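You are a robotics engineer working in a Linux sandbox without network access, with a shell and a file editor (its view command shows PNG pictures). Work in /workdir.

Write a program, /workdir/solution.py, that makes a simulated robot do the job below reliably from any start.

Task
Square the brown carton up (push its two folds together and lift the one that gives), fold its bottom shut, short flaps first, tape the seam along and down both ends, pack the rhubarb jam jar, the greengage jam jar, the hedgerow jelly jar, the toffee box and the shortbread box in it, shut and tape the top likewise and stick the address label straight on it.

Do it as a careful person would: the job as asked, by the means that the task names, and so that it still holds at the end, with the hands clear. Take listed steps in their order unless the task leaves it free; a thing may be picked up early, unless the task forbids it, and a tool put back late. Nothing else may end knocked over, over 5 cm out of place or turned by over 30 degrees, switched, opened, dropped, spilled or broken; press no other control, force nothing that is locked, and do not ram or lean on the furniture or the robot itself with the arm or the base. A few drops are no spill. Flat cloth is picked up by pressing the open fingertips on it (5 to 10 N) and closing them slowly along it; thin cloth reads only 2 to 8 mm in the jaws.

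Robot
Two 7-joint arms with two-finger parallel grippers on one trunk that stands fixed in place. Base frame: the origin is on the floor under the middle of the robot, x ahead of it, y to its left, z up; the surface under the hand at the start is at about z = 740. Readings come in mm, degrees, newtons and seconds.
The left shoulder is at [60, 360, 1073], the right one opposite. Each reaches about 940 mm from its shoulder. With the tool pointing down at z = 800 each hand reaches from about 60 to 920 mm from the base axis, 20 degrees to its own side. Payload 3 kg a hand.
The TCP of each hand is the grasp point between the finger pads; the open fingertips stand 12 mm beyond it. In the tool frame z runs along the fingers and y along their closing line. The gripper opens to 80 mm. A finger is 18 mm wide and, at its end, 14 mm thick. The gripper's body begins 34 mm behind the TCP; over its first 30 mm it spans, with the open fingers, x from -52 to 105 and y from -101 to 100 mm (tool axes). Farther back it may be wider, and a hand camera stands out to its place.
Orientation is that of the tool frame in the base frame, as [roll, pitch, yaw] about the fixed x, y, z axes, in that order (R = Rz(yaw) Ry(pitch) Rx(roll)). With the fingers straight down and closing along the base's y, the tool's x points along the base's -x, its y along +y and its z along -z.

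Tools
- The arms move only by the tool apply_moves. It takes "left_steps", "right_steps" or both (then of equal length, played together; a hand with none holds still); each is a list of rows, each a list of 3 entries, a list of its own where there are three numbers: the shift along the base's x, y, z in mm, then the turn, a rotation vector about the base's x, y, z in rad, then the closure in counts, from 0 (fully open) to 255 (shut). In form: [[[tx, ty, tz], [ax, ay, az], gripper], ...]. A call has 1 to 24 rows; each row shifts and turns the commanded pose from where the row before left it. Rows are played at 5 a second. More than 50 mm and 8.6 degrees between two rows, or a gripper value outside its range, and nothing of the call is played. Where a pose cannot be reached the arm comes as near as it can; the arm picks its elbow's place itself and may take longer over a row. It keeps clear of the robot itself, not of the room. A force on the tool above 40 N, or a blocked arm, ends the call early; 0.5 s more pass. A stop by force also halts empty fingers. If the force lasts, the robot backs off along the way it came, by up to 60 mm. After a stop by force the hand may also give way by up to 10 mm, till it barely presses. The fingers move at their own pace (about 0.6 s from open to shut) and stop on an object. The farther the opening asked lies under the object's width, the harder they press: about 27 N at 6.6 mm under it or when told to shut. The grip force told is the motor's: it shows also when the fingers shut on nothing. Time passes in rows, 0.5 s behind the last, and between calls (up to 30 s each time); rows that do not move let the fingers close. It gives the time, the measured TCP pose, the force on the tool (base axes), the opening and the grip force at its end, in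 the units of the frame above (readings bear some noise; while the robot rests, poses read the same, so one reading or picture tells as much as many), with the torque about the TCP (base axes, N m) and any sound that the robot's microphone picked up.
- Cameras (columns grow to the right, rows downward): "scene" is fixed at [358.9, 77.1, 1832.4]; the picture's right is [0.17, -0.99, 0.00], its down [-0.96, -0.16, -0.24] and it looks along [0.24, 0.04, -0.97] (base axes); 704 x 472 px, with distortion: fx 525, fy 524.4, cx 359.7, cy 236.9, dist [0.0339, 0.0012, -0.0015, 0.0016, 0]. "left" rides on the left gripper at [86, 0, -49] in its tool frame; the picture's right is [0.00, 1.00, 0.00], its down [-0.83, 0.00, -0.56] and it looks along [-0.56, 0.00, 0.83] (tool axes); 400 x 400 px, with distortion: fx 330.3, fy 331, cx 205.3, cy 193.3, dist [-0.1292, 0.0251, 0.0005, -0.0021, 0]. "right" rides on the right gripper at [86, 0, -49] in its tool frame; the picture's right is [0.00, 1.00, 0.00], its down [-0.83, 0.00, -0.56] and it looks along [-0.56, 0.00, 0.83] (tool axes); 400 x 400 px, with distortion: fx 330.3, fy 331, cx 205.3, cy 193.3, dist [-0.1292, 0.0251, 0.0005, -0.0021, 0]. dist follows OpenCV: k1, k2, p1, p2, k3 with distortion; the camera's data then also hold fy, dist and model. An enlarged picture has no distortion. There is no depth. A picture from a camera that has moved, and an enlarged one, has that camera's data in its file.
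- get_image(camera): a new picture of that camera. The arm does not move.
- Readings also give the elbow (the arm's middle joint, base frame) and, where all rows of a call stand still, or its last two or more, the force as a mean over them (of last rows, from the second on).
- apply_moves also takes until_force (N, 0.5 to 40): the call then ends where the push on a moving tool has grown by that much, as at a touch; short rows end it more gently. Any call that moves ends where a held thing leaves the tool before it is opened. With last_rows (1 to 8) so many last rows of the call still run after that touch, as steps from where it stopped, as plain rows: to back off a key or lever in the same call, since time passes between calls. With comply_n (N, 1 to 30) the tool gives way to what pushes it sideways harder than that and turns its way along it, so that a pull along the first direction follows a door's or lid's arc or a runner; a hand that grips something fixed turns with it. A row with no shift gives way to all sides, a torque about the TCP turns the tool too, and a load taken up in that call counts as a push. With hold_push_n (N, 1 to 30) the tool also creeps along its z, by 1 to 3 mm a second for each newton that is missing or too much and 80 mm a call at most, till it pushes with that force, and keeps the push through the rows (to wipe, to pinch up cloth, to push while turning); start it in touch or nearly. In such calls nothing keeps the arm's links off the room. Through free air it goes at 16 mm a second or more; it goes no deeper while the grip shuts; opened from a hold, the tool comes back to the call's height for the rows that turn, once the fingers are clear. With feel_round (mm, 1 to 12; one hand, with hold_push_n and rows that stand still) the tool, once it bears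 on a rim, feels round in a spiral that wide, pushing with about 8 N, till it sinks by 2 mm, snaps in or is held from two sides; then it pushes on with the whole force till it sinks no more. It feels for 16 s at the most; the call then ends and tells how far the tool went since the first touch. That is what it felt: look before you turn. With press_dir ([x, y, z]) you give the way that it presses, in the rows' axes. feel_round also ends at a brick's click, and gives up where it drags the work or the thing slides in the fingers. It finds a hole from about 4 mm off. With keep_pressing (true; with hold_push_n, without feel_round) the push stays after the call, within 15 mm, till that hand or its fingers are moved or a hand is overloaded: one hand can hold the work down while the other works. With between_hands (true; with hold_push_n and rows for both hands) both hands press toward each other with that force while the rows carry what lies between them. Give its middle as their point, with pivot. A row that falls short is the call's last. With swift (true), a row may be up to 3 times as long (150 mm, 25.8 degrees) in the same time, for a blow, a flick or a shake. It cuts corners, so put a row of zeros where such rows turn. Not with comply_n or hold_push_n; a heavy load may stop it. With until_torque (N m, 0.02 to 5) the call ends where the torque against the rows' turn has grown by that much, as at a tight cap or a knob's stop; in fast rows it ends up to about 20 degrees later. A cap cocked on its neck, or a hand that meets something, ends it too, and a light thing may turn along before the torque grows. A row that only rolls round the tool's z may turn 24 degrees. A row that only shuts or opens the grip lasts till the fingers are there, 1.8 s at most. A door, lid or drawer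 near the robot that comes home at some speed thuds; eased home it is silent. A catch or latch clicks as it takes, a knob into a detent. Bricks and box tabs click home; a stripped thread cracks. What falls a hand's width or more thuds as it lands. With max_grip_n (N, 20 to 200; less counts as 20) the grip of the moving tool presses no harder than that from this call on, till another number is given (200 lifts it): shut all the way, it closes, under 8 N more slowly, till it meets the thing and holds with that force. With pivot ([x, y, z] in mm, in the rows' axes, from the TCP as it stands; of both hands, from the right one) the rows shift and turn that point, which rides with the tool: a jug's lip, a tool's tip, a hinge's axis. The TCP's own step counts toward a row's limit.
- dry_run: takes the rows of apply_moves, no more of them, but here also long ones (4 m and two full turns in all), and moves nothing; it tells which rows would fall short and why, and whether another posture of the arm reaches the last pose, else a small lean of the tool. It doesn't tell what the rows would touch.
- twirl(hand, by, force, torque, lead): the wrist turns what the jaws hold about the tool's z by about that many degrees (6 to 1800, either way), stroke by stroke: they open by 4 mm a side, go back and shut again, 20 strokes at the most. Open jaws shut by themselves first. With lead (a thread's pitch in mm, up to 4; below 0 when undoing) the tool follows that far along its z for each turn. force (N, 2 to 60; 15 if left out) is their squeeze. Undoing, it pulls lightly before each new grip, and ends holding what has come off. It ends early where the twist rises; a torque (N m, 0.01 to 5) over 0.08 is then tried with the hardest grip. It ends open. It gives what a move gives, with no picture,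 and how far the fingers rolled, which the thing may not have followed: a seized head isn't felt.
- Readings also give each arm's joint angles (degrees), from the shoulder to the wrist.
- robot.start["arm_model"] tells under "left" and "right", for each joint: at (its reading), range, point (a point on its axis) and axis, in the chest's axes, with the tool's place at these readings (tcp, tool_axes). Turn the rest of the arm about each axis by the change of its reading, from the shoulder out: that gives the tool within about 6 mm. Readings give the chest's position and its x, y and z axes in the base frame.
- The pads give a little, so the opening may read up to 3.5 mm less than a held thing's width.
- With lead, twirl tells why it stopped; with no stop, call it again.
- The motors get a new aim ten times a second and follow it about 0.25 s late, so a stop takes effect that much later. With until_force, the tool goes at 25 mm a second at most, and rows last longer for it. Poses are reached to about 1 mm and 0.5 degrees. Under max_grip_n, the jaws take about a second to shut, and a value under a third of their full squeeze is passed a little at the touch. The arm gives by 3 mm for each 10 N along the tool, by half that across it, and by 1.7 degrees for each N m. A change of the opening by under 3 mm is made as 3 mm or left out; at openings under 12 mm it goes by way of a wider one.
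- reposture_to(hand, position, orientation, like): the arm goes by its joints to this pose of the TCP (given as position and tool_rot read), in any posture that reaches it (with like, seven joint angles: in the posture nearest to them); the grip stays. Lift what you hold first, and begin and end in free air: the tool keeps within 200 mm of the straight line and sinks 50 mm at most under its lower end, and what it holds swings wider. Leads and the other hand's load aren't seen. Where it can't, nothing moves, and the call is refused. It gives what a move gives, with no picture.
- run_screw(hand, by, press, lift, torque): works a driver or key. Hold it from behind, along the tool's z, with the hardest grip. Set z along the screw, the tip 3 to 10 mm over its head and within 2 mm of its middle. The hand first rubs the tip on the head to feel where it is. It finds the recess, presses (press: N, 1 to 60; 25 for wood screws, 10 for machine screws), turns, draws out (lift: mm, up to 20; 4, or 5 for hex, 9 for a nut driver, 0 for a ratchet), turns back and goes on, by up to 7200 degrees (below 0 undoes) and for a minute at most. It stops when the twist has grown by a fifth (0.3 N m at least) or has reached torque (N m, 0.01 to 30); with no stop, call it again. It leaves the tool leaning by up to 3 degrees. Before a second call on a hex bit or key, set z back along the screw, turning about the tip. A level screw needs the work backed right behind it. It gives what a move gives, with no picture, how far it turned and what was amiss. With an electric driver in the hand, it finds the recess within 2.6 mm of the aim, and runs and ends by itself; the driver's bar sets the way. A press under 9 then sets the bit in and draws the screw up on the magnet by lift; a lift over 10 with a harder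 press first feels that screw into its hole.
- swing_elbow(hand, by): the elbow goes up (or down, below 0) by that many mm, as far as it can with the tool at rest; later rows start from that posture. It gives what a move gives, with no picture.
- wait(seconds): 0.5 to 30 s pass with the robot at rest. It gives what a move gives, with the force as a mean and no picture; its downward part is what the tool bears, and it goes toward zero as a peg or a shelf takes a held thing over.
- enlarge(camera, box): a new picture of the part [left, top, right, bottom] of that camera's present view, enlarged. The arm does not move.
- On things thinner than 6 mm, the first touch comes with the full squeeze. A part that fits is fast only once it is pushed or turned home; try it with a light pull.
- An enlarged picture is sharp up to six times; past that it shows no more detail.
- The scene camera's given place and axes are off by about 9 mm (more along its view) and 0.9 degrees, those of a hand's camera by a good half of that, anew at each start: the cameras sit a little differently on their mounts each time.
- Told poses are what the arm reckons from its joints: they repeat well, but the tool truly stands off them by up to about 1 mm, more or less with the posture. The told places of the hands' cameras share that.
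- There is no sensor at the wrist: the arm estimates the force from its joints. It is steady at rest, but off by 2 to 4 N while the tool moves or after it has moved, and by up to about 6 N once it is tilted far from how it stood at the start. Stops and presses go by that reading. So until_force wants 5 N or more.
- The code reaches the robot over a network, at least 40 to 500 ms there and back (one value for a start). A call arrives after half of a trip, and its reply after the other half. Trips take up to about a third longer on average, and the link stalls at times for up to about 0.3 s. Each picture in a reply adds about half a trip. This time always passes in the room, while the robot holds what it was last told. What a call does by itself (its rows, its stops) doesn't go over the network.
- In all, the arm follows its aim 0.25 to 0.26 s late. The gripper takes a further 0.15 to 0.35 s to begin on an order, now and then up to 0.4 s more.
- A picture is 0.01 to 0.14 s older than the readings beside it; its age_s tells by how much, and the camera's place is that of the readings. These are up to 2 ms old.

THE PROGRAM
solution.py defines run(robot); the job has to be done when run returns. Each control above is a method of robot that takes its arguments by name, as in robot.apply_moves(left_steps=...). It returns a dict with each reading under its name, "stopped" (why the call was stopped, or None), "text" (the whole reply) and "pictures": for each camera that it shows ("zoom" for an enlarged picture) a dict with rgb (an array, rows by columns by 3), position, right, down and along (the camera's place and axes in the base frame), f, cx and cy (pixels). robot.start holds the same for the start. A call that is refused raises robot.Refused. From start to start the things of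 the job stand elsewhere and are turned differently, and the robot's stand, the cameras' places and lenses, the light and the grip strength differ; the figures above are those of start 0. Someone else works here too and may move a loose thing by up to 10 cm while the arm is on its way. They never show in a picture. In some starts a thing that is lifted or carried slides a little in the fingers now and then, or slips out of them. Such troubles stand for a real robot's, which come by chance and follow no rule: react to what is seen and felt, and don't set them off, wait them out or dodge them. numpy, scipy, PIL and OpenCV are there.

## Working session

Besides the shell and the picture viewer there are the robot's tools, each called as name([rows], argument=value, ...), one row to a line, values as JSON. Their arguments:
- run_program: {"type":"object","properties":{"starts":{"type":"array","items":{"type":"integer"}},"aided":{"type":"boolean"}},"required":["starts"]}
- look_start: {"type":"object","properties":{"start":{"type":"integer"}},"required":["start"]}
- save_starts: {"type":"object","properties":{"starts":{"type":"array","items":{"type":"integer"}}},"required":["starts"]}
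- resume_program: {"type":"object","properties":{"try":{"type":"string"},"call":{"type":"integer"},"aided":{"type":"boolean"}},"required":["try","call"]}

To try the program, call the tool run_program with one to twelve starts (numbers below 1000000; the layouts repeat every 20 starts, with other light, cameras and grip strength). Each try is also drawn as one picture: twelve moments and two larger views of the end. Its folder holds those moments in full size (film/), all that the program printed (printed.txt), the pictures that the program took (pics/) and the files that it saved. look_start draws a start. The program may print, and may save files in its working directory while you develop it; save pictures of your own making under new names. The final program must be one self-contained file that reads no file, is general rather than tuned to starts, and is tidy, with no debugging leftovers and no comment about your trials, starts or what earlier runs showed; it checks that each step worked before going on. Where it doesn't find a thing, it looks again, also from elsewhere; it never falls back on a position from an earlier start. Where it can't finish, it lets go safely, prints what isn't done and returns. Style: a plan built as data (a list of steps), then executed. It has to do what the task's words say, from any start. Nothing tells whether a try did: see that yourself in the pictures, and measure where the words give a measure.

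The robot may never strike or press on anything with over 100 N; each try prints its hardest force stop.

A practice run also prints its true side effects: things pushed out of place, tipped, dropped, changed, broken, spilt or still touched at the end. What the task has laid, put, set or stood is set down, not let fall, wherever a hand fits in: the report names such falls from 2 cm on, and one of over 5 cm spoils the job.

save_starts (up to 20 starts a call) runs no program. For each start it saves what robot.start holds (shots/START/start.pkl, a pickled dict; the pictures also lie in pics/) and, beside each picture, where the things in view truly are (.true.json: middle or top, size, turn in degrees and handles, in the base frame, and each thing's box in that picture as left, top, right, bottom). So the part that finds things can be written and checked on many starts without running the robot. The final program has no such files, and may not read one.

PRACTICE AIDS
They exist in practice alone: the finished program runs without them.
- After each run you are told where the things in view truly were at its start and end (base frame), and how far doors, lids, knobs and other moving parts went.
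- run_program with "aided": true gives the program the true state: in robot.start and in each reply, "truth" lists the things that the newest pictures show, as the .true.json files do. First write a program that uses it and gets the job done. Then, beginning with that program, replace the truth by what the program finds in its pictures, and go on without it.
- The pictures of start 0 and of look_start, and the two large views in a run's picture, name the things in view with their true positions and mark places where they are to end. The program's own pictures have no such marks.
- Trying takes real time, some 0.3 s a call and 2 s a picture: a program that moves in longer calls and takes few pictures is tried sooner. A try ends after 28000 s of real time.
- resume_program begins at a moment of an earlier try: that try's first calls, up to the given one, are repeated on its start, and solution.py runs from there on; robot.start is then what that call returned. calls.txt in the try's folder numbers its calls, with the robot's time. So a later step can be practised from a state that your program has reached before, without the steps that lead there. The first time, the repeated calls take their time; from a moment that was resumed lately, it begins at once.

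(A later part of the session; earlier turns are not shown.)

```bash
cd /workdir && cat src/10_head.py src/20_things.py src/40_arms.py
```

```text
"""Make up a flat carton, pack five goods in it, tape it shut and label it.

All things are found with the two hand cameras, which are first calibrated on the
outline of the flat carton. Lengths are in mm, angles in degrees, forces in N.
Heights count from the table top, and a *place* is (x, y, yaw) on the table.
"""
import contextlib
import itertools
from collections import namedtuple

import cv2
import numpy as np
from scipy.optimize import least_squares
from scipy.spatial import cKDTree
from scipy.spatial.transform import Rotation

# ------------------------------------------------------------------ geometry

X, Y, Z = np.eye(3)
TABLE = 740.0 * Z                           # the table top over the floor
HANDS = ("left", "right")
SIDE = {"left": 1, "right": -1}


class Trouble(Exception):
    """A step did not work."""


def unit(v):
    return np.asarray(v, float) / np.linalg.norm(v)


def turn(axis, degrees):
    return Rotation.from_rotvec(unit(axis) * np.radians(degrees)).as_matrix()


def sin(degrees):
    return np.sin(np.radians(degrees))


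def cos(degrees):
    return np.cos(np.radians(degrees))


def wrap(angle, period=360):
    return (angle + period / 2) % period - period / 2


def frame(z, x=None, y=None):
    """Tool axes from the fingers' direction and a hint for one other axis."""
    z = unit(z)
    y = unit(np.cross(z, x)) if y is None else unit(y - z * np.dot(y, z))
    return np.column_stack([np.cross(y, z), y, z])


def down(yaw=0.0):
    """Fingers straight down; at yaw 0 they close along y and the camera faces outward."""
    return turn(Z, yaw) @ frame(-Z, x=-X)


def world(place, points):
    """Points given in the frame of a place, in the base frame."""
    return np.asarray(points, float) @ turn(Z, place[2]).T + [place[0], place[1], 0]


def local(place, points):
    return (np.asarray(points, float) - [place[0], place[1], 0]) @ turn(Z, place[2])


def lattice(*axes):
    """All combinations of the given coordinates, one per row."""
    grids = np.meshgrid(*axes, indexing="ij")
    return np.column_stack([g.ravel() for g in grids]).astype(float)


def span(low, high, step):
    return np.linspace(low, high, int(round(abs(high - low) / step)) + 1)


def ring(radius, heights, centre=(0, 0), count=24):
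    angles, z = lattice(np.arange(count) * 360 / count, heights).T
    return np.column_stack([centre[0] + radius * cos(angles), centre[1] + radius * sin(angles), z])


def border(half_x, half_y, height, step=15):
    """Points round a level rectangle."""
    return np.vstack([lattice(span(-half_x, half_x, step), [-half_y, half_y], [height]),
                      lattice([-half_x, half_x], span(-half_y, half_y, step), [height])])


# ------------------------------------------------------------------ the things

# The carton: half sizes to the middle of the walls and to their outsides.
CARD, FLAP, WALL = 3.5, 80.0, 101.0
HALF_L, HALF_W = 117.0, 81.7
OUTER_L, OUTER_W = 118.5, 83.5
TUBE = 131.0                                # half length of the open tube
BOTTOM_UP, UPRIGHT = 182.0, 103.0           # height of the long flaps' hinges in either stance
SHORT_DROP = 4.0                            # the short flaps' hinges lie this much lower

# colour: what it looks like; solids: convex parts as corner lists, for any extra parameters;
# rim: outline edges count from this height up; on, off: points that show the colour or not.
Shape = namedtuple("Shape", "colour solids rim on off yaws")


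def flat_carton():
    """The flat carton round its middle; the long wall of the lower layer is on the left."""
    solids = [lattice([-TUBE, TUBE], [-31.5, 191.5], [0, 3.5]),
              lattice([-TUBE, TUBE], [-191, 31.5], [9, 12.5]),
              lattice([-127.5, 127.5], [38.5, 191.5], [6.5, 10]),
              lattice([-127.5, 127.5], [-191, -38.5], [2.5, 6]),
              lattice([-50, 50], [-195, 195], [3, 10])]
    on = np.vstack([border(120, 185, 10, 30), border(60, 100, 10, 60)])
    return Shape("card", lambda: solids, 0, on, border(142, 206, 10, 30), span(-90, 85, 5))


def lying_tube():
    """The opened carton on its long wall; the parameter is the angle of the short walls."""
    def solids(angle=87.0):
        y, z = -2 * HALF_W * cos(angle), 2 * HALF_W * sin(angle) + CARD / 2
        sides = [np.vstack([lattice([-127, 127], [s * 115.5, s * OUTER_L], [6]),
                            lattice([-127, 127], [y + s * 115.5, y + s * OUTER_L], [z - 4])]) for s in (1, -1)]
        return [lattice([-TUBE, TUBE], [-112.5, 112.5], [0, CARD]),
                lattice([-TUBE, TUBE], [y - 112.5, y + 112.5], [z - CARD / 2, z + CARD / 2])] + sides
    on = np.vstack([border(120, 104, 165, 30) - 8 * Y, border(120, 104, 3, 30)])
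    return Shape("card", solids, 0, on, border(160, 145, 165, 30), span(-30, 30, 5))


def standing_carton(hinge, angles):
    """The carton with its upper flaps (far, near, left, right) folded inward by these angles."""
    def solids(*flaps):
        parts = [lattice([-OUTER_L, OUTER_L], [-OUTER_W, OUTER_W], [3, hinge - 2])]
        hinges = [(X, HALF_L, 77.5, hinge - SHORT_DROP), (-X, HALF_L, 77.5, hinge - SHORT_DROP),
                  (Y, HALF_W, 112.5, hinge), (-Y, HALF_W, 112.5, hinge)]
        for (out, half, width, height), angle in zip(hinges, flaps or angles):
            axes = np.array([Z * cos(angle) - out * sin(angle), np.cross(Z, out), out * cos(angle) + Z * sin(angle)])
            parts.append(lattice([0, FLAP], [-width, width], [-CARD / 2, CARD / 2]) @ axes + out * half + Z * height)
        return parts
    on = np.vstack([border(110, 75, 8, 30), border(110, 75, hinge - 5, 30)]
                   + [0.85 * part + 0.15 * part.mean(0) for part in solids()[1:]])
    return Shape("card", solids, 0, on, border(220, 190, hinge, 40), span(-30, 30, 5))


def jar():
    on = np.vstack([ring(19, [62], count=12), ring(9, [62], count=4)])
    return Shape("gold", lambda: [ring(22.7, [52, 62])], 61, on, ring(32, [62], count=16), [0])


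def packet(colour, half, height):
    solid = lattice([-half, half], [-20, 20], [0, height])
    on = lattice(span(5 - half, half - 5, 10), [-14, -6, 6, 14], [height])
    return Shape(colour, lambda: [solid], height - 1, on, border(half + 7, 27, height), span(-90, 80, 10))


def tape_gun():
    """The gun on its side: x runs along the handle to the nose, the roll lies toward +y."""
    solids = [lattice([-152, -21], [-26.5, -5.5], [12, 46]), ring(38, [54, 55], (38.5, 11))]
    on = np.vstack([lattice(span(-145, -30, 8), [-16], [46]), ring(28, [55], (38.5, 11), 16)])
    off = np.vstack([lattice(span(-145, -30, 16), [-40, 8], [46]), ring(47, [55], (38.5, 11), 16)])
    return Shape("red", lambda: solids, 0, on, off, span(-180, 174, 6))


def address_label(height):
    solid = lattice([-57, 57], [-38, 38], [height])
    return Shape("white", lambda: [solid], 0, border(53, 34, height, 8), border(62, 43, height, 8), span(-24, 24, 3))


def label_feeder():
    """The feeder, known by the dark top that shows round the label; the origin is the label's middle."""
    on = np.vstack([lattice(span(-20, 75, 12), [-50, 50], [75]), lattice([66, 78], span(-48, 48, 12), [75])])
    off = np.vstack([lattice(span(-50, 50, 12), [-33, 0, 33], [75]), lattice([98], span(-60, 60, 15), [75])])
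    return Shape("dark", None, 0, on, off, span(-30, 30, 6))


def leaflet():
    """The leaning leaflet, known by its drawings; the origin is the middle of its front edge."""
    def sheet(points):
        return np.array([[up * cos(63), across, up * sin(63)] for across, up in points])
    drawings = [(y + dy, 48 + up) for y in (102, -103) for dy, up in ((-28, 0), (28, 0), (0, 24))]
    drawings += [(y + dy, 140) for y in (150, 50, -50) for dy in (-18, 18)]
    drawings += [(y, 228) for y in (150, 50, -50, -150)]
    paper = [(y, 45) for y in (-190, -170, -35, 0, 35, 170, 190)] + [(y, 140) for y in (-180, -150, -120)]
    paper += [(y, up) for y in (-100, 0, 100) for up in (0, 98, 185)]
    return Shape("ink", None, 0, sheet(drawings), sheet(paper), span(-24, 24, 3))


# tint: the colour of a jar's jam; half: half length; width: what the fingers span; slot: its place in
# the carton; offset: how far off its middle a box is taken, so that the finger goes between two jars.
Good = namedtuple("Good", "name shape tint height half width slot offset")
GOODS = [Good("rhubarb jam jar", jar(), (0.36, -0.04), 62, 25, 50, (-66, 24), 0),
         Good("greengage jam jar", jar(), (-0.05, 0.30), 62, 25, 50, (66, 24), 0),
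         Good("hedgerow jelly jar", jar(), (0.06, -0.03), 62, 25, 50, (0, 24), 0),
         Good("toffee box", packet("blue", 30, 60), None, 60, 30, 40, (-40, -28), 7),
         Good("shortbread box", packet("yellow", 40, 55), None, 55, 40, 40, (40, -28), 7)]


# ------------------------------------------------------------------ the arms

Pose = namedtuple("Pose", "p R opening")
SHUT, OPEN = 0, 80
CAMERA, CAMERA_SLOPE = np.array([86.0, 0, -49]), 34.1


class Slipped(Trouble):
    """The held thing has left the fingers."""


def at(place, pose):
    """A pose given in the frame of a place, in the base frame."""
    return Pose(world(place, pose.p), turn(Z, place[2]) @ pose.R, pose.opening)


def moved(pose, shift):
    return pose._replace(p=pose.p + shift)


def backed(pose, distance):
    return moved(pose, -distance * pose.R[:, 2])


def raised(pose, height):
    return moved(pose, Z * max(height - pose.p[2], 0))


def opened(pose, opening):
    return pose._replace(opening=opening)


def camera_pose(target, azimuth, slope, distance):
    """The hand camera looks at the target toward the azimuth, by the slope off straight down."""
    along = turn(Z, azimuth) @ [sin(slope), 0, -cos(slope)]
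    R = turn(Z, azimuth) @ turn(Y, CAMERA_SLOPE - slope) @ down()
    return Pose(target - distance * along - R @ CAMERA, R, OPEN)


def heading(hand, pose):
    """The yaw of a hand that points roughly down, counted within the range of its wrist."""
    middle = -45 * SIDE[hand]
    return middle + wrap(np.degrees(np.arctan2(-pose.R[1, 0], -pose.R[0, 0])) - middle)


def reachable(hand, pose):
    """Whether the arm reaches a pose that points roughly down, with some room to spare."""
    x, y, z = backed(pose, 210).p + TABLE - [60, 360 * SIDE[hand], 1073]
    roll = SIDE[hand] * (heading(hand, pose) - np.degrees(np.arctan2(y, x)))
    return 200 < np.hypot(np.hypot(x, y) - 88, z) < 700 and -190 < roll < 100


def clearance(pose, points, load=None):
    """The room between the points and a hand that comes in along its fingers, with its load (radius, depth)."""
    x, y, z = ((points - pose.p) @ pose.R).T
    half = pose.opening / 2
    parts = [(-9, 9, half + 17, 12), (-10, 10, half + 22, 4), (-13, 13, half + 27, -9),
             (-28, 28, 101, -34), (-52, 110, 18, -44), (-70, 70, 70, -110)]
    if load:
        parts.append((-load[0], load[0], load[0], load[1]))
    return min(np.max([low - x, x - high, np.abs(y) - wide, z - front], axis=0).min()
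               for low, high, wide, front in parts)


class Arms:
    """Moves the hands through lists of poses and keeps track of what each was last told."""

    def __init__(self, robot):
        self.robot, self.reading, self.sounds = robot, dict(robot.start), []
        self.aim = {hand: self.measured(hand) for hand in HANDS}
        self.gains, self.mount_error = {}, {hand: np.zeros(6) for hand in HANDS}

    def measured(self, hand):
        R = Rotation.from_euler("xyz", self.reading[hand + "_tool_rot"], True).as_matrix()
        return Pose(self.reading[hand + "_position"] - TABLE, R, self.reading[hand + "_grip_width"])

    def force(self, hand):
        return np.array(self.reading[hand + "_ft_force"])

    def call(self, control, **arguments):
        try:
            reply = getattr(self.robot, control)(**arguments)
        except self.robot.Refused as refusal:
            raise Trouble(f"{control} was refused: {refusal}")
        self.reading.update(reply)
        self.sounds += [line for line in reply["text"].splitlines() if line.startswith("heard")]
        return reply

    def settle(self, hands):
        """Take the measured poses as the commanded ones, as the robot does after a stop."""
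        for hand in hands:
            self.aim[hand] = opened(self.measured(hand), self.aim[hand].opening)

    def move(self, place=(0, 0, 0), left=(), right=(), step=40, sweep=7, rest=0, **options):
        """Play both paths, given in the frame of the place, together: step and sweep are per row."""
        paths = {hand: [at(place, pose) for pose in path] for hand, path in zip(HANDS, (left, right)) if path}
        tracks = {hand: [self.aim[hand]] for hand in paths}
        for index in range(max(map(len, paths.values()))):
            legs = {hand: (tracks[hand][-1], path[min(index, len(path) - 1)]) for hand, path in paths.items()}
            turns = {hand: Rotation.from_matrix(b.R @ a.R.T).as_rotvec() for hand, (a, b) in legs.items()}
            count = int(np.ceil(max(max(np.linalg.norm(b.p - a.p) / step, 1e-3,
                                        np.degrees(np.linalg.norm(turns[hand])) / sweep)
                                    for hand, (a, b) in legs.items())))
            for hand, (a, b) in legs.items():
                tracks[hand] += [Pose(a.p + (b.p - a.p) * k, Rotation.from_rotvec(turns[hand] * k).as_matrix() @ a.R,
                                      b.opening) for k in np.arange(1, count + 1) / count]
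        tracks = {hand: track + track[-1:] * rest for hand, track in tracks.items()}
        for first in range(0, max(map(len, tracks.values())) - 1, 24):
            self.play({hand: track[first:first + 25] for hand, track in tracks.items()}, options)

    def play(self, tracks, options):
        rows = {hand + "_steps": [[(b.p - a.p).tolist(), Rotation.from_matrix(b.R @ a.R.T).as_rotvec().tolist(),
                                   int(np.clip(round(255 * (1 - b.opening / OPEN)), 0, 255))]
                                  for a, b in zip(track, track[1:])] for hand, track in tracks.items()}
        stopped = self.call("apply_moves", **rows, **options)["stopped"]
        self.aim.update({hand: track[-1] for hand, track in tracks.items()})
        if stopped:
            self.settle(HANDS)
            raise (Slipped if "left the tool" in stopped else Trouble)(stopped)
        if "hold_push_n" in options:
            self.settle(tracks)
        for hand in tracks:
            if np.linalg.norm(self.measured(hand).p - self.aim[hand].p) > 25:
                raise Trouble(f"the {hand} hand fell short of its aim")

    def drive(self, hand, path, place=(0, 0, 0), **options):
        self.move(place, **{hand: path}, **options)

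    def both(self, place, pose_of, values, **options):
        """Move both hands through pose_of(side, value) for each of the values."""
        self.move(place, *([pose_of(SIDE[hand], value) for value in values] for hand in HANDS), **options)

    def grip(self, hand, opening, **options):
        self.drive(hand, [opened(self.aim[hand], opening)], **options)
        return self.measured(hand).opening

    def route(self, hand, goal, height):
        """A way up to the height, across, turning the way that the wrist can, and down to the goal."""
        a, b = raised(self.aim[hand], height), raised(goal, height)
        half_turn = (heading(hand, b) - heading(hand, a)) / 2
        tilt = Rotation.from_matrix(b.R @ (turn(Z, 2 * half_turn) @ a.R).T).as_rotvec()
        R = turn(Z, -half_turn) @ Rotation.from_rotvec(tilt / 2).as_matrix() @ turn(Z, 2 * half_turn) @ a.R
        return [a, Pose((a.p + b.p) / 2, R, b.opening), b, goal]

    def travel(self, height, place=(0, 0, 0), **goals):
        self.move(**{hand: self.route(hand, at(place, goal), height) for hand, goal in goals.items()})

    def reposture(self, hand, pose, like=None):
        """Go to a pose in free air with the joints like these, or else with the elbow in its ordinary place."""
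        self.call("reposture_to", hand=hand, position=(pose.p + TABLE).tolist(),
                  orientation=Rotation.from_matrix(pose.R).as_euler("xyz", True).tolist(),
                  like=like or [0, 0, 0, 130, 0, 50, float(SIDE[hand] * heading(hand, pose))])
        self.settle([hand])

    def wait(self, seconds):
        self.call("wait", seconds=seconds)

    def look(self, hand):
        picture = self.call("get_image", camera=hand)["pictures"][hand]
        if hand not in self.gains:
            self.gains[hand] = white_balance(picture["rgb"])
        tool = self.measured(hand)
        return View(hand, picture, tool, tool.opening, self.gains[hand], self.mount_error)
```

```bash
cd /workdir && cat src/55_goods.py src/80_plan.py
```

```text
# ------------------------------------------------------------------ the goods

GRIP_DEPTH = 7                              # how far under its top a good is taken
FLOOR = 7                                   # the carton's floor over the table
TILTS = (0, 15, -15, 25, -25)
SPREAD_FLAPS = (-28, -28, -84, -84)


def rim(good):
    return ring(good.half, [good.height]) if good.tint else border(good.half, good.width / 2, good.height, 8)


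def obstacles(job, goods, carton=None):
    """Points on the leaflet, on those of the goods that are on the table, and on the carton that stands open."""
    up, across = lattice(span(0, 300, 15), span(-225, 225, 15)).T
    points = [world(job.leaflet, np.column_stack([up * cos(63) - 15, across, up * sin(63)])),
              world(job.leaflet, lattice(span(130, 200, 15), [-225, 225], span(0, 270, 15)))]
    points += [world(job.goods[good.name], rim(good)) for good in goods if good.name in job.goods]
    if carton is not None:
        points.append(world(carton, np.vstack([border(120, 165, 112), border(158, 82, 175), border(120, 85, 50)])))
    return np.vstack(points)


def others(good):
    return [other for other in GOODS if other is not good]


def later(good):
    """The goods that are packed after this one."""
    return GOODS[GOODS.index(good) + 1:]


def holding(good, place, R):
    """The pose of the hand round a good at a place."""
    ahead = unit(R[:, 0] * [1, 1, 0])
    return Pose(world(place, Z * (good.height - GRIP_DEPTH)) + good.offset * ahead, R, good.width + 18)


def grasps(good, place, points, tilts=TILTS, room=3):
    """All reachable grasps of a good at a place that keep this room to the points."""
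    yaws = span(-180, 75, 15) if good.tint else place[2] + np.array([0, 180])
    poses = [holding(good, place, down(yaw) @ turn(Y, tilt)) for yaw in yaws for tilt in tilts]
    return [pose for pose in poses
            if reachable("left", pose) and reachable("left", backed(pose, 105)) and clearance(pose, points) > room]


def choose_grasp(good, place, points, liked=-45):
    """A grasp that is as upright as may be, roomy and near the liked yaw, or None."""
    def merit(grasp):
        return min(clearance(grasp, points), 12) - abs(heading("left", grasp) - liked) / 200 - 400 * grasp.R[2, 2]
    return max(grasps(good, place, points), key=merit, default=None)


def carry(job, goal, points, load=None):
    """Take the left hand to the goal at the lowest height that leaves room all the way."""
    for height in span(135, 375, 15):
        way = job.arms.route("left", goal, height)[:3]
        poses = [Pose(a.p + (b.p - a.p) * k, (a if k < 0.5 else b).R, OPEN)
                 for a, b in zip(way, way[1:]) for k in span(0, 1, 0.125)]
        if min(clearance(pose, points, load) for pose in poses) > 14:
            break
    job.arms.travel(height, left=goal)


def inspect(job, good, carton=None, liked=-45):
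    """Hover over a good till it is seen under the hand; returns the grasp and the picture."""
    taken = np.array([place[:2] for name, place in job.goods.items() if name != good.name]).reshape(-1, 1, 2)
    for _ in range(4):
        points = obstacles(job, others(good), carton)
        last = job.goods[good.name]
        grasp = choose_grasp(good, last, points, liked=liked)
        require(grasp, f"there is no room to take the {good.name}")
        carry(job, backed(grasp, 105), obstacles(job, GOODS, carton))
        place, view = pinpoint(job, "left", good.name, good.shape, last,
                               lambda spots: spots[(apart(spots, taken) > 38).all(0)])
        job.goods[good.name] = place
        if apart(place, last) < 15 and abs(wrap(place[2] - last[2], 180)) < 15:
            return choose_grasp(good, place, points, liked=heading("left", grasp)) or grasp, view
    raise Trouble(f"the {good.name} does not stay in its place")


def jam_tint(view, place):
    """The colour of a jar's side just under its lid, as log(red / green) and log(green / blue)."""
    toward = view.origin[:2] - place[:2]
    angles, z = lattice(np.degrees(np.arctan2(toward[1], toward[0])) + span(-40, 40, 10), [40, 44, 48]).T
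    pixels = view.project(world([*place[:2], 0], np.column_stack([25 * cos(angles), 25 * sin(angles), z])))
    logs = np.log(pick(view.image, pixels) + 4)
    return np.median(logs[:, :2] - logs[:, 1:], axis=0)


def name_goods(job, attempt):
    """Look at each good from close by and tell the jars apart by their jam."""
    job.arms.reposture("right", Pose(np.array([450.0, -400, 380]), down(), OPEN))
    views = {good.name: inspect(job, good)[1] for good in GOODS}
    jars = [good for good in GOODS if good.tint]
    seen = [(job.goods[good.name], jam_tint(views[good.name], job.goods[good.name])) for good in jars]
    best = min(itertools.permutations(seen),
               key=lambda order: sum(np.sum((tint - good.tint) ** 2) for good, (_, tint) in zip(jars, order)))
    job.goods.update({good.name: place for good, (place, _) in zip(jars, best)})


def take(job, good, grasp, points):
    """Close the left hand on a good."""
    arms = job.arms
    carry(job, backed(grasp, 45), points)
    try:
        arms.drive("left", [grasp], until_force=12)
        require(abs(arms.grip("left", SHUT) - good.width + 2) < 6, f"the {good.name} is not between the fingers")
    except Trouble:
        arms.drive("left", [opened(arms.aim["left"], grasp.opening), backed(grasp, 105)], step=15)
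        raise
    job.held = Held("left", grasp, job.goods[good.name])


def bring(job, good, goal, points):
    carry(job, goal, points, (np.hypot(good.half + good.offset, good.width / 2), good.height - GRIP_DEPTH))
    if job.arms.measured("left").opening < good.width - 8:
        raise Slipped(f"the {good.name} has slipped out")


def in_the_way(job, points, margin=0):
    """Whether any of the points (last axis but one) lies where the carton or a hand will pass low."""
    busy = False
    for spot, half, left in ((job.squaring_spot, 165, 215), (job.squaring_spot, 112, 318), (job.squaring_spot, 30, 355),
                             (job.taping_spot, 190, 150), (job.taping_spot, 125, 215)):
        busy |= (np.abs(points[..., 0] - spot[0]) < half + margin) & (points[..., 1] < spot[1] + left + margin)
    for k in span(0, 1, 0.2):
        seen = np.abs(local(job.carton + (job.squaring_spot - job.carton) * k, points))
        busy |= (seen[..., 0] < TUBE + 10 + margin) & (seen[..., 1] < 205 + margin)
    return busy.any(-1)


def must_move(job, good):
    """Whether a good stands in the way, or so that it cannot be taken when its turn comes."""
    place = job.goods[good.name]
    return (in_the_way(job, world(place, rim(good)))
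            or not grasps(good, place, obstacles(job, later(good), job.taping_spot), [0]))


def parking_place(job, good, grasp):
    """The nearest free place that leaves every good a grasp for its turn, and the pose to set this one down."""
    here = job.goods[good.name]
    staying = [other for other in others(good) if not must_move(job, other)]
    needs = [grasps(other, job.goods[other.name], obstacles(job, staying))
             for other in others(good) if other not in staying]
    needs += [grasps(other, job.goods[other.name],
                     obstacles(job, [one for one in later(other) if one is not good], job.taping_spot), [0])
              for other in staying if good in later(other)]
    now, then = obstacles(job, others(good)), obstacles(job, later(good), job.taping_spot)
    spots = lattice(span(job.front + 20, 880, 6), span(job.left_edge - 620, job.left_edge - 20, 6), [0])
    neighbours, places = cKDTree(now[:, :2]), []
    for yaw in [here[2]] if good.tint else [here[2], 0, 90]:
        rims = spots[:, None] + world((0, 0, yaw), rim(good))
        free = ((rims[..., 0] > job.front).all(1) & (rims[..., 1] < job.left_edge).all(1)
                & ~in_the_way(job, rims, 5) & (neighbours.query(rims[..., :2])[0].min(1) > 14))
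        places += [spot + [0, 0, yaw] for spot in spots[free]]
    for place in sorted(places, key=lambda place: apart(place, here)):
        if (all(any(clearance(pose, world(place, rim(good))) > 8 for pose in need) for need in needs if need)
                and grasps(good, place, then, [0], 8)):
            for twist in (0, 45, -45, 90, -90, 135, -135, 180) if good.tint else place[2] - here[2] + span(0, 180, 180):
                goal = holding(good, place, turn(Z, twist) @ grasp.R)
                if reachable("left", goal) and reachable("left", raised(goal, 150)) and clearance(goal, now) > 6:
                    return place, opened(goal, SHUT)
    raise Trouble(f"there is no free place for the {good.name}")


def set_aside(job, good):
    """Move a good to a parking place."""
    arms = job.arms
    grasp = inspect(job, good)[0]
    place, goal = parking_place(job, good, grasp)
    take(job, good, grasp, obstacles(job, GOODS))
    bring(job, good, moved(goal, 20 * Z), obstacles(job, others(good)))
    arms.drive("left", [moved(goal, Z / 2)], step=5)
    job.goods[good.name], job.held = place, None
    arms.grip("left", grasp.opening)
    arms.drive("left", [backed(arms.aim["left"], 60)], step=20)
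    inspect(job, good, liked=heading("left", goal))


def clear_work_spot(job, attempt):
    """Set aside the goods that stand where the carton and the hands will go, or that are hard to take."""
    for _ in range(3 * len(GOODS)):
        waiting = [good for good in GOODS if must_move(job, good)]
        if not waiting:
            return
        free = [good for good in GOODS if grasps(good, job.goods[good.name], obstacles(job, others(good)))]
        require(free, "none of the goods can be taken")
        spots = np.array([job.goods[good.name] for good in waiting])
        set_aside(job, min(free, key=lambda good: (apart(spots, job.goods[good.name]).min(), -job.goods[good.name][1])))
    raise Trouble("the goods do not stay out of the way")


def slot_place(job, good):
    return np.array([*world(job.carton, [*good.slot, 0])[:2], job.carton[2]])


def pack(job, attempt, good):
    """Set a good down in its slot, with the hand's camera toward the middle of the carton."""
    arms = job.arms
    yaw = job.carton[2] - (180 if good.slot[0] < 0 else 0)
    take(job, good, inspect(job, good, job.carton, liked=yaw)[0], obstacles(job, GOODS, job.carton))
    goal = opened(holding(good, slot_place(job, good), down(yaw)), SHUT)
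    bring(job, good, raised(goal, 200), obstacles(job, later(good), job.carton))
    arms.drive("left", [raised(goal, 135)], step=20)
    arms.drive("left", [raised(goal, 72)], until_force=15)
    del job.goods[good.name]
    job.held = None
    arms.grip("left", good.width + 5)
    arms.drive("left", [raised(arms.aim["left"], 245)], step=20)
    arms.grip("left", OPEN)
    view = arms.look("left")
    shape = good.shape._replace(on=good.shape.on + FLOOR * Z, off=good.shape.off + FLOOR * Z)
    require(search([view], shape, around(slot_place(job, good), 15, 3), [job.carton[2]])[1] > 0.3,
            f"the {good.name} is not in its slot")


# ------------------------------------------------------------------ the plan

def clear_hands(job, attempt=0):
    """Lift both hands away from the work."""
    job.arms.travel(330, **{hand: Pose(np.array([430.0, SIDE[hand] * 400, 360]), down(-45 * SIDE[hand]), OPEN)
                            for hand in HANDS})


# tries: how often a step may fail; back: how many steps before it the work is then taken up again.
Step = namedtuple("Step", "name action tries arguments back", defaults=(3, (), 0))
PLAN = [Step("survey the table", survey),
        Step("calibrate the cameras", calibrate),
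        Step("find the things", find_things),
        Step("tell the goods apart", name_goods),
        Step("clear the work spot", clear_work_spot, 10),
        Step("slide the carton to the work spot", slide_carton),
        Step("square the carton up", square_up),
        Step("stand it bottom up", stand_bottom_up),
        Step("fold the short bottom flaps", fold_short_bottom_flaps),
        Step("swing the seam into line", swing_carton),
        Step("fold the long bottom flaps", fold_long_bottom_flaps),
        Step("tape the bottom", tape_seam, 6, [BOTTOM_UP]),
        Step("put the tape gun back", put_gun_back, 6, [BOTTOM_UP]),
        Step("check the bottom tape", check_tape, 3, [BOTTOM_UP], 2),
        Step("turn the carton upright", turn_upright),
        Step("spread the top flaps", spread_flaps),
        *(Step(f"pack the {good.name}", pack, 6, [good]) for good in GOODS),
        Step("fold the short top flaps", fold_short_top_flaps),
        Step("fold the long top flaps", fold_long_top_flaps),
        Step("tape the top", tape_seam, 6, [UPRIGHT]),
        Step("put the tape gun back", put_gun_back, 6, [UPRIGHT]),
        Step("check the top tape", check_tape, 3, [UPRIGHT], 2),
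        Step("stick the label on", stick_label),
        Step("check the label", check_label, 1),
        Step("clear the hands", clear_hands)]


def free_hand(job, trouble):
    """After trouble, put a held thing back where it was taken, or note where it has fallen."""
    arms, (hand, pose, place), job.held = job.arms, job.held, None
    fallen = isinstance(trouble, Slipped) or arms.measured(hand).opening < 10
    if fallen:
        place[:2] += (arms.aim[hand].p - pose.p)[:2]
    arms.drive(hand, [raised(arms.aim[hand], 330)], step=30)
    arms.reposture(hand, raised(pose, 300))
    if not fallen:
        arms.drive(hand, [opened(moved(pose, 40 * Z), SHUT)], step=30)
        arms.drive(hand, [opened(moved(pose, Z), SHUT)], step=6)
    arms.grip(hand, pose.opening)
    arms.drive(hand, [raised(arms.aim[hand], 200)], step=20)


def perform(job, step, attempt):
    """Try a step once; returns whether it worked."""
    try:
        step.action(job, attempt, *step.arguments)
        return True
    except Trouble as trouble:
        print(f"{step.name}: {trouble}")
        if job.held:
            with contextlib.suppress(Trouble):
                free_hand(job, trouble)
        return False


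def run(robot):
    job, index, failures = Job(robot), 0, [0] * len(PLAN)
    while index < len(PLAN):
        step = PLAN[index]
        if perform(job, step, failures[index]):
            index += 1
            continue
        failures[index] += 1
        if failures[index] == step.tries:
            with contextlib.suppress(Trouble):
                clear_hands(job)
            print("Not done: " + "; ".join(step.name for step in PLAN[index:]))
            return
        index -= step.back
    print("The carton is packed, taped and labelled.")
```

```bash
cd /workdir && cat src/50_find.py src/60_carton.py
```

```text
# ------------------------------------------------------------------ finding the things

# A thing in a hand: the pose in which it was taken, and the place that is kept for it.
Held = namedtuple("Held", "hand pose place")


class Job:
    """What is known about the table and the things on it."""

    def __init__(self, robot):
        self.arms = Arms(robot)
        self.views = []                     # the latest pictures of the whole table or of the carton
        self.front = self.left_edge = None
        self.carton = self.gun = self.label = self.leaflet = None
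        self.goods = {}                     # name: place, for the goods that are still on the table
        self.squaring_spot = self.taping_spot = None
        self.gun_home = None
        self.anchor = None                  # the pose in which the left hand keeps the flaps shut
        self.held = None


def require(condition, complaint):
    if not condition:
        raise Trouble(complaint)


def apart(a, b):
    return np.linalg.norm(np.asarray(a)[..., :2] - np.asarray(b)[..., :2], axis=-1)


def table_spots(job, right, left, step):
    """Spots on the table, between these distances from its left edge."""
    return lattice(span(job.front + 10, job.front + 560, step), span(job.left_edge - right, job.left_edge - left, step))


def overlook(job, spread):
    """Four pictures from high over the table, with the cameras this far to either side."""
    views = []
    for slope, x, z in ((13, 360, 660), (30, 440, 590)):
        job.arms.travel(300, **{hand: camera_pose([x, SIDE[hand] * spread, z], 0, slope, 0) for hand in HANDS})
        views += [job.arms.look(hand) for hand in HANDS]
    return views


def survey(job, attempt):
    """Find the table's edges and, roughly, the flat carton."""
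    job.views += overlook(job, (250, 320, 200)[attempt])
    edges = table_edges(job.views)
    require(edges, "the table is not in sight")
    job.front, job.left_edge = edges
    job.carton, score = search(job.views, flat_carton(), table_spots(job, 750, 200, 12))
    require(score > 0.6, "the flat carton is not in sight")


def calibrate(job, attempt):
    """Find how the hand cameras sit on their mounts, from several views of the flat carton."""
    arms, views = job.arms, []
    aside = {hand: Pose(np.array([450.0, SIDE[hand] * 450, 410]), down(), OPEN) for hand in HANDS}
    for hand in HANDS:
        arms.reposture(hand, aside[hand])
    for hand in HANDS:
        for azimuth, slope in ((0, 19), (-90, 22), (70, 9)):
            pose = camera_pose(world(job.carton, 5 * Z), SIDE[hand] * (azimuth - 20 * attempt), slope, 380 / cos(slope))
            arms.travel(330, **{hand: pose})
            views.append(arms.look(hand))
        arms.travel(330, **{hand: aside[hand]})
    guess = search(views, flat_carton(), around(job.carton, 120, 10))[0]
    values, quality = fit(views + job.views, flat_carton(), guess, [30, 30, 10], (16, 10, 5, 2.5, 2.5), calibrate=True)
    job.carton = values[:3]
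    require(quality[:len(views)].min() > 0.6, "the carton's outline does not match in all views")
    arms.mount_error.update(zip(HANDS, values[3:].reshape(2, 6)))


def find_things(job, attempt):
    """Find the other things in the survey's pictures and choose where to work on the carton."""
    if attempt:
        job.views += overlook(job, (250, 330, 190)[attempt])

    def find(name, shape, spots):
        place, score = search(job.views, shape, spots)
        require(score > 0.5, f"the {name} is not in sight")
        return place

    job.gun = find("tape gun", tape_gun(), table_spots(job, 950, 550, 10))
    job.label = find("label", label_feeder(), table_spots(job, 975, 800, 8))
    job.leaflet = find("leaflet", leaflet(), table_spots(job, 750, 200, 8) + [200, 0])
    spots = table_spots(job, 700, 10, 7)
    for good in GOODS[::-1]:
        job.goods[good.name] = find(good.name, good.shape, spots)
        spots = spots[apart(spots, job.goods[good.name]) > 48]
    y = job.gun[1] + 424
    job.squaring_spot = np.array([np.clip(job.front + 165, 500, 600), y - 80, 0])
    job.taping_spot = np.array([max(np.clip(job.leaflet[0] - 245, 500, 540), job.front + 114),
                                max(min(y + 25, 110), job.gun[1] + 300), 0])


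def vantages(hand, target, slope, distance):
    """Reachable camera poses from three sides of the target, the handiest first."""
    poses = [camera_pose(target, SIDE[hand] * azimuth, slope, distance) for azimuth in (-30, -120, 45, -75, -170, 5)]
    return [pose for pose in poses if reachable(hand, pose)][:3]


def pinpoint(job, hand, name, shape, last, free=lambda spots: spots):
    """Find a loose thing near its last place: first from where the hand is, then from higher up."""
    views = []
    for pose in [None] + vantages(hand, world(last, 40 * Z), 25, 430):
        if pose:
            job.arms.travel(280, **{hand: pose})
        views.append(job.arms.look(hand))
        near = np.add(last[2], [yaw for yaw in shape.yaws if abs(yaw) < 15])
        for spots, yaws in ((around(last, 24, 3), near), (around(last, 220 if pose else 120, 6), shape.yaws)):
            guess, score = search(views[-1:], shape, free(spots), yaws)
            if score > 0.45:
                place, quality = fit(views[-1:], shape, guess, [10, 10, 8 if len(shape.yaws) > 1 else 0.01])
                if quality[0] > 0.45:
                    return place, views[-1]
    raise Trouble(f"the {name} is not to be found")


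def locate_carton(job, shape, extras=(), hands=HANDS):
    """Find the carton near its last place; returns what else the shape takes, such as flap angles."""
    arms, job.views = job.arms, []
    target = world(job.carton, Z * np.vstack(shape.solids())[:, 2].max() / 2)
    spread = [15, 15, 6] + [12] * len(extras)
    arms.move(**{hand: [raised(arms.aim[hand], 2 * target[2] + 110)] for hand in hands})
    for azimuth in (65, 105, 35):
        for hand in hands:
            arms.reposture(hand, camera_pose(target, -SIDE[hand] * azimuth, 44, 480))
            arms.grip(hand, OPEN)
            job.views.append(arms.look(hand))
        if len(job.views) > 1:
            guesses = [job.carton, search(job.views, shape, around(job.carton, 112, 8), job.carton[2] + shape.yaws)[0]]
            values, quality = max((fit(job.views, shape, [*guess, *extras], spread, (16, 10, 5, 2.5))
                                   for guess in guesses), key=lambda result: result[1].mean())
            if quality.mean() > 0.25 + 0.12 * len(hands):
                job.carton = values[:3]
                return values[3:]
    raise Trouble("the carton does not look as it should")


# ------------------------------------------------------------------ shaping and turning the carton

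CREASE_TIME = 30                            # how long a fold is held so that it takes a set


def near(a, b, distance, angle):
    return apart(a, b) < distance and abs(wrap(a[2] - b[2], 180)) < angle


def slide_carton(job, attempt):
    """Drag the flat carton under the fingertips of both hands to where both folds can be reached."""
    arms = job.arms

    def pad(side, press):
        return Pose(np.array([0, 125 * side, 23.2 - 1.2 * side - press]), down(-90 * side), OPEN)

    for _ in range(4):
        locate_carton(job, flat_carton())
        job.carton[2] = wrap(job.carton[2], 180)
        if near(job.carton, job.squaring_spot, 10, 3):
            return
        arms.travel(200, job.carton, **{hand: pad(SIDE[hand], -25) for hand in HANDS})
        arms.both(job.carton, pad, [4.5], step=7, rest=2)
        off_the_gun = job.carton + [0, np.clip(job.squaring_spot[1] - job.carton[1], 0, 25), 0]
        places = [off_the_gun + (job.squaring_spot - off_the_gun) * k for k in span(0, 1, 0.25)]
        arms.move((0, 0, 0), *([at(place, pad(SIDE[hand], 4.5)) for place in places] for hand in HANDS), step=10, sweep=2)
        job.carton = job.squaring_spot.copy()
    raise Trouble("the flat carton does not slide to its spot")


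def fence(y, z, lean=0):
    """The left fingertips, spread along the fold, with their inner edge at y, z."""
    R = frame([0, -sin(lean), -cos(lean)], x=Y)
    return Pose([0, y, z] - R @ [-9, 0, 12], R, 55)


def hook(y, z, lean=11):
    """The right hand's outer fingertip at y, z; the inner one rides on top of the carton."""
    R = turn(X, lean) @ down()
    return Pose([0, y, z] - R @ [0, -40, 12], R, OPEN)


def on_top(angle, gap):
    return hook(-OUTER_L - 160 * cos(angle), 7 + 160 * sin(angle) + gap, 0)


def overbend(job, angle):
    """Drag the upper wall well past square, let the folds set there and bring it back."""
    arms = job.arms
    arms.drive("right", [on_top(a, -2) for a in span(angle, 129, 6)], job.carton, step=8, sweep=2)
    arms.wait(CREASE_TIME)
    arms.drive("right", [on_top(a, -1) for a in span(129, 80, 7)] + [on_top(80, 15)], job.carton, step=8)
    job.carton = np.array([*world(job.carton, -15 * Y)[:2], job.carton[2]])


def square_up(job, attempt):
    """Push the two folds together, lift the right one as it gives and set the folds square."""
    arms = job.arms
    if attempt:
        slide_carton(job, 0)
    wall = np.array([*world(job.carton, 80 * Y)[:2], job.carton[2]])
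    arms.travel(200, wall, left=fence(127, 100), right=hook(-287, 100))
    arms.move(wall, [fence(123, 30), fence(123, 1)], [hook(-284, 30), hook(-284, 3.7)], step=10, until_force=15)
    arms.move(wall, [fence(100, 1)], [hook(-260, 3.7)], step=7, rest=2)
    require(arms.force("left")[1] - arms.force("right")[1] > 24, "the fingers have missed the folds")

    def opening(side, angle):
        squeeze = 15 * np.interp(angle, [6, 14, 30], [1, 0.5, 0.2]) - CARD * sin(angle)
        lean = np.interp(angle, [25, 80], [0, 35])
        if side > 0:
            return fence(115 - squeeze, 1 + 18 * sin(lean), lean)
        return hook(-115 - 160 * cos(angle) + squeeze, 160 * sin(angle) - 1.9)

    arms.both(wall, opening, (4, 6, 9, 12, 16, 20, 25, 30, 38, 45, 52, 60, 68, 75, 82, 86), step=10)
    arms.drive("left", [moved(opening(1, 86), 10 * Z)], wall, step=5)
    wall[1] -= 80                           # the open carton is narrower: bring it within the right hand's reach
    arms.move(wall, [moved(opening(1, 86), 10 * Z)], [opening(-1, 86)], step=8)
    arms.drive("right", [hook(-OUTER_L - 160 * cos(88), 150)], wall, step=4)
    arms.drive("left", [fence(135, 30, 35), fence(175, 140, 35), fence(260, 260)], wall)
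    job.carton = np.array([*world(wall, 5 * Y)[:2], wall[2]])
    overbend(job, 90)
    for _ in range(3):
        angle = locate_carton(job, lying_tube(), [85])[0]
        if angle > 78:
            job.carton[:2] = world(job.carton, -0.7 * HALF_W * cos(angle) * Y)[:2]
            return
        arms.travel(240, job.carton, right=on_top(angle - 3, 10))
        overbend(job, angle - 3)
    raise Trouble("the carton does not stay square")


def turn_over(job, sweep, outside, squeeze, opening, offset, leans, reach):
    """Squeeze the carton between the fingertips of both hands, turn it about y and set it down.

    outside is half its size between the hands, offset the height of the touch over the turning
    axis, and reach its extent from that axis: ahead, below and above.
    """
    arms = job.arms

    def press(side, state):
        angle, half, lift = state
        rolled, lean = turn(Y, angle), np.interp(angle, [0, sweep], leans)
        height = reach[0] * abs(sin(angle)) + max(reach[1] * cos(angle), -reach[2] * cos(angle))
        closing = side * rolled @ X
        R = turn(closing, -lean) @ frame(-side * Y, y=closing)
        touch = Z * (height + lift) + rolled @ [0, side * (half + 9 * abs(sin(lean))), offset]
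        return Pose(touch - 12 * R[:, 2], R, opening)

    ready = {hand: Pose(np.array([0, SIDE[hand] * (outside + 80), 320.0]), down(-90 * SIDE[hand]), opening)
             for hand in HANDS}
    arms.travel(320, job.carton, **ready)
    wide, tight = outside + 16, outside - squeeze
    arms.both(job.carton, press, [(0, wide + 10, 130), (0, wide, 20)])
    arms.both(job.carton, press, [(0, wide, 0), (0, tight, 0)], step=5, rest=3)
    arms.both(job.carton, press, [(0, tight, 15)], step=5, rest=1)
    arms.both(job.carton, press, [(angle, tight, 15) for angle in span(15, sweep, 15)])
    arms.both(job.carton, press, [(sweep, tight, 0)], step=5, rest=2)
    arms.both(job.carton, press, [(sweep, wide, 0)], step=8)
    arms.both(job.carton, press, [(sweep, wide, 60), (sweep, wide + 25, 170)])
    arms.move(job.carton, *([opened(ready[hand], OPEN)] for hand in HANDS))


def expect_flaps(job, hinge, angles, complaint, tolerance=20, hands=HANDS):
    """Find the standing carton and check that its flaps stand at about these angles."""
    shape = standing_carton(hinge, angles)
    locate_carton(job, shape, angles, hands)

    def match(flap, change):
        solids = shape.solids(*(angles + change * np.eye(4)[flap]))
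        return coverage(job.views, "card", [world(job.carton, solid) for solid in solids]) - 6 * abs(change)

    changes = [max(span(-120, 120, 5), key=lambda change: match(flap, change)) for flap in range(4)]
    require(np.abs(np.minimum(np.add(angles, changes), 90) - angles).max() <= tolerance, complaint)


def stand_bottom_up(job, attempt):
    """Stand the open tube on its far end, so that the bottom flaps point up."""
    if attempt:
        locate_carton(job, lying_tube(), [87])
    turn_over(job, 90, OUTER_L, 4.5, 50, 35, (-10, 0), (TUBE, OUTER_W, OUTER_W))
    job.carton[2] += 90
    expect_flaps(job, BOTTOM_UP, (0, 0, 0, 0), "the carton does not stand open on its end")


def on_flap(out, half, hinge, angle, reach, face=1):
    """A point on a flap's outer (1) or inner (-1) face, and the normal of that face."""
    normal = face * (out * cos(angle) + Z * sin(angle))
    return out * half + Z * hinge + reach * (Z * cos(angle) - out * sin(angle)) + normal * CARD / 2, normal


def flap_pose(out, half, hinge, angle, reach, lean, face=1, shift=0):
    """Both fingertips on a flap, spread along its hinge, the hand leaning outward."""
    point, normal = on_flap(out, half, hinge, angle, reach, face)
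    along = np.cross(Z, out)
    R = turn(along, lean) @ frame(-Z, x=out)
    return Pose(point + along * shift + normal * 9 * abs(normal @ R[:, 0]) - 12 * R[:, 2], R, OPEN)


def fold_short_bottom_flaps(job, attempt):
    """Both hands bend the short flaps far in at once, so that the light carton stays put."""
    arms = job.arms

    def pushing(side, angle):
        R = turn(Y, 10 * side) @ down(-90)
        point = on_flap(side * X, HALF_L, BOTTOM_UP - SHORT_DROP, angle, 48)[0] - 30 * Y
        return Pose(point - R @ [0, -54 * side, 12], R, OPEN)

    arms.travel(330, job.carton, **{hand: moved(pushing(SIDE[hand], -15), 70 * Z) for hand in HANDS})
    arms.both(job.carton, pushing, [-15, *span(0, 130, 13)], step=10)
    arms.wait(CREASE_TIME)
    arms.both(job.carton, pushing, [110, 90, 70, 50], step=10)
    expect_flaps(job, BOTTOM_UP, (85, 85, 0, 0), "the short bottom flaps do not stay folded")


def swing_carton(job, attempt):
    """Take the carton by one long flap and slide it round till the seam runs away from the robot."""
    arms = job.arms
    pinch = Pose(np.array([0, -HALF_W, BOTTOM_UP + 66]), down(-180), 40)
    arms.travel(360, left=at(job.carton, moved(pinch, 60 * Z)), right=Pose(np.array([450.0, -400, 360]), down(45), OPEN))
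    arms.drive("left", [pinch], job.carton, until_force=10)
    require(arms.grip("left", SHUT) < 8, "the flap is not between the fingers")
    places = [job.carton + (job.taping_spot - job.carton) * k for k in span(0, 1, 1 / 8)]
    arms.drive("left", [at(place, opened(pinch, SHUT)) for place in places], step=15, sweep=4)
    arms.grip("left", 40)
    job.carton = job.taping_spot.copy()
    expect_flaps(job, BOTTOM_UP, (85, 85, 0, 0), "the flaps have sprung open")
    require(near(job.carton, job.taping_spot, 12, 5), "the carton is not on its spot")


def astride(height):
    """The left fingertips on both long flaps, one on either side of the seam, at the near end."""
    return Pose(np.array([-85, 0, height + 12.0]), down(), 50)


def hold_shut(job, hinge, step):
    """Press the left hand astride the seam, or press again where it already stands."""
    arms = job.arms
    job.anchor = job.anchor or at(job.carton, astride(hinge - 4))
    arms.drive("left", [job.anchor], step=step, rest=2)
    require(arms.force("left")[2] > 5 and arms.measured("left").p[2] < hinge + 22, "the long flaps do not lie shut")


def fold_long_bottom_flaps(job, attempt):
    """Crease both long flaps down over the short ones and keep them shut with the left hand."""
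    arms = job.arms

    def pushing(side, angle):
        return flap_pose(side * Y, HALF_W, BOTTOM_UP, angle, 58, 27)

    arms.travel(340, job.carton, **{hand: moved(pushing(SIDE[hand], -20), 70 * Z) for hand in HANDS})
    arms.both(job.carton, pushing, [-20, *span(0, 88, 15)], step=10)
    arms.wait(CREASE_TIME)
    arms.both(job.carton, pushing, [70, 50, 30], step=10)
    arms.move(job.carton, [moved(pushing(1, 30), [0, 30, 70])], [moved(pushing(-1, 30), [0, -60, 70])])
    arms.travel(BOTTOM_UP + 110, job.carton, left=astride(BOTTOM_UP + 65),
                right=Pose(np.array([0, -300, 330.0]), down(70), OPEN))
    hold_shut(job, BOTTOM_UP, 6)


def turn_upright(job, attempt):
    turn_over(job, 180, OUTER_W, 6.5, OPEN, -28, (-12, 12), (OUTER_L, TUBE, 53))
    expect_flaps(job, UPRIGHT, (0, 0, 0, 0), "the carton does not stand upright and open")


def spread_flaps(job, attempt):
    """Bend all four top flaps outward, two opposite ones at a time, to make room for the hand."""
    arms = job.arms

    def long(side, angle):
        return flap_pose(side * Y, HALF_W, UPRIGHT, angle, 60, np.interp(-angle, [90, 141], [8, 15]), face=-1)

    def short(side, angle):
        return flap_pose(side * X, HALF_L, UPRIGHT - SHORT_DROP, angle, 60, 3 if side > 0 else 8, face=-1)

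    arms.travel(260, job.carton, **{hand: moved(long(SIDE[hand], 12), 60 * Z) for hand in HANDS})
    arms.both(job.carton, long, [12, *span(0, -141, 14)], step=12)
    arms.wait(CREASE_TIME)
    arms.both(job.carton, long, [-120, -100, -80, -60], step=12)
    arms.travel(280, job.carton, left=Pose(np.array([135, 140, 280.0]), down(-135), OPEN),
                right=Pose(np.array([-115, -140, 280.0]), down(45), OPEN))
    arms.move(job.carton, *([moved(short(SIDE[hand], 15), 110 * Z), moved(short(SIDE[hand], 15), 30 * Z)]
                            for hand in HANDS))
    arms.both(job.carton, short, [*span(15, -60, 15), -40, -20, 0], step=12)
    arms.travel(280, job.carton, left=Pose(np.array([70, 200, 300.0]), down(-100), OPEN),
                right=Pose(np.array([-90, -200, 300.0]), down(45), OPEN))
    expect_flaps(job, UPRIGHT, SPREAD_FLAPS, "the top flaps do not stay spread", 15)
    arms.reposture("right", Pose(np.array([450.0, -400, 330]), down(45), OPEN))


def fold_short_top_flaps(job, attempt):
    """The left hand hooks each short flap in; the weight of the goods keeps the carton in place."""
    arms = job.arms
    expect_flaps(job, UPRIGHT, SPREAD_FLAPS, "the top flaps are not as they were left", 25)
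    for out in (X, -X):
        def hooking(angle):
            point = on_flap(out, HALF_L, UPRIGHT - SHORT_DROP, angle, np.interp(angle, [0, 60, 108], [68, 58, 42]))[0]
            return Pose(point - out * np.interp(angle, [85, 95], [40, 54]) + 12 * Z, down(-90), OPEN)

        arms.travel(240, job.carton, left=moved(hooking(-44), 50 * Z), right=Pose(np.array([-60, -330, 300.0]), down(80), OPEN))
        arms.drive("left", [hooking(angle) for angle in (-44, *span(-30, 90, 15), 100, 110)], job.carton, step=12)
        arms.wait(CREASE_TIME)
        arms.drive("left", [hooking(angle) for angle in (90, 70, 50)], job.carton, step=20)
    expect_flaps(job, UPRIGHT, (65, 65, -84, -84), "the short top flaps do not stay folded")


def fold_long_top_flaps(job, attempt):
    """Fold the right flap over the held short ones, then the left flap, and keep both shut with the left hand."""
    arms, carton = job.arms, job.carton

    def lifting(side, angle):
        lean = np.interp(angle, [-80, -20], [45, 30] if side > 0 else [40, 50])
        return flap_pose(side * Y, HALF_W, UPRIGHT, angle, np.interp(angle, [-60, 0], [68, 58]), lean, shift=-40 * side)

    def under(side):
        start = lifting(side, -99)
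        return [moved(start, [0, 28 * side, 110]), moved(start, [0, 28 * side, 0]), start]

    def closing(angle):
        point = on_flap(Y, HALF_W, UPRIGHT, angle, np.interp(angle, [45, 90], [55, 42]))[0]
        return Pose(point + [-85, -40, 12], down(), OPEN)

    hold = Pose(np.array([0, 45, UPRIGHT + 7.5]), down(-90), OPEN)
    arms.travel(240, carton, left=moved(hold, 50 * Z), right=under(-1)[0])
    arms.move(carton, [hold], under(-1)[1:2], step=10, rest=2)
    arms.drive("right", [lifting(-1, angle) for angle in (-99, *span(-90, 60, 15))], carton, step=12)
    arms.move(carton, [moved(hold, [0, 20, 64]), *under(1)], [lifting(-1, angle) for angle in (60, 75, 94)], step=20)
    arms.drive("left", [lifting(1, angle) for angle in span(-90, 90, 15)], carton, step=12)
    arms.drive("left", [*(lifting(1, angle) for angle in (60, 30, 0)), moved(lifting(1, 0), [0, 60, 40]),
                        moved(closing(0), [0, 100, 45]), moved(closing(0), 45 * Z), closing(0)], carton, step=20)
    arms.drive("left", [closing(angle) for angle in span(0, 90, 15)], carton, step=10, rest=2)
    arms.grip("left", 50)
    hold_shut(job, UPRIGHT, 3)
    arms.drive("right", [moved(lifting(-1, 90), [0, -30, 80]), Pose(np.array([-30, -300, 310.0]), down(90), OPEN)], carton)
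```

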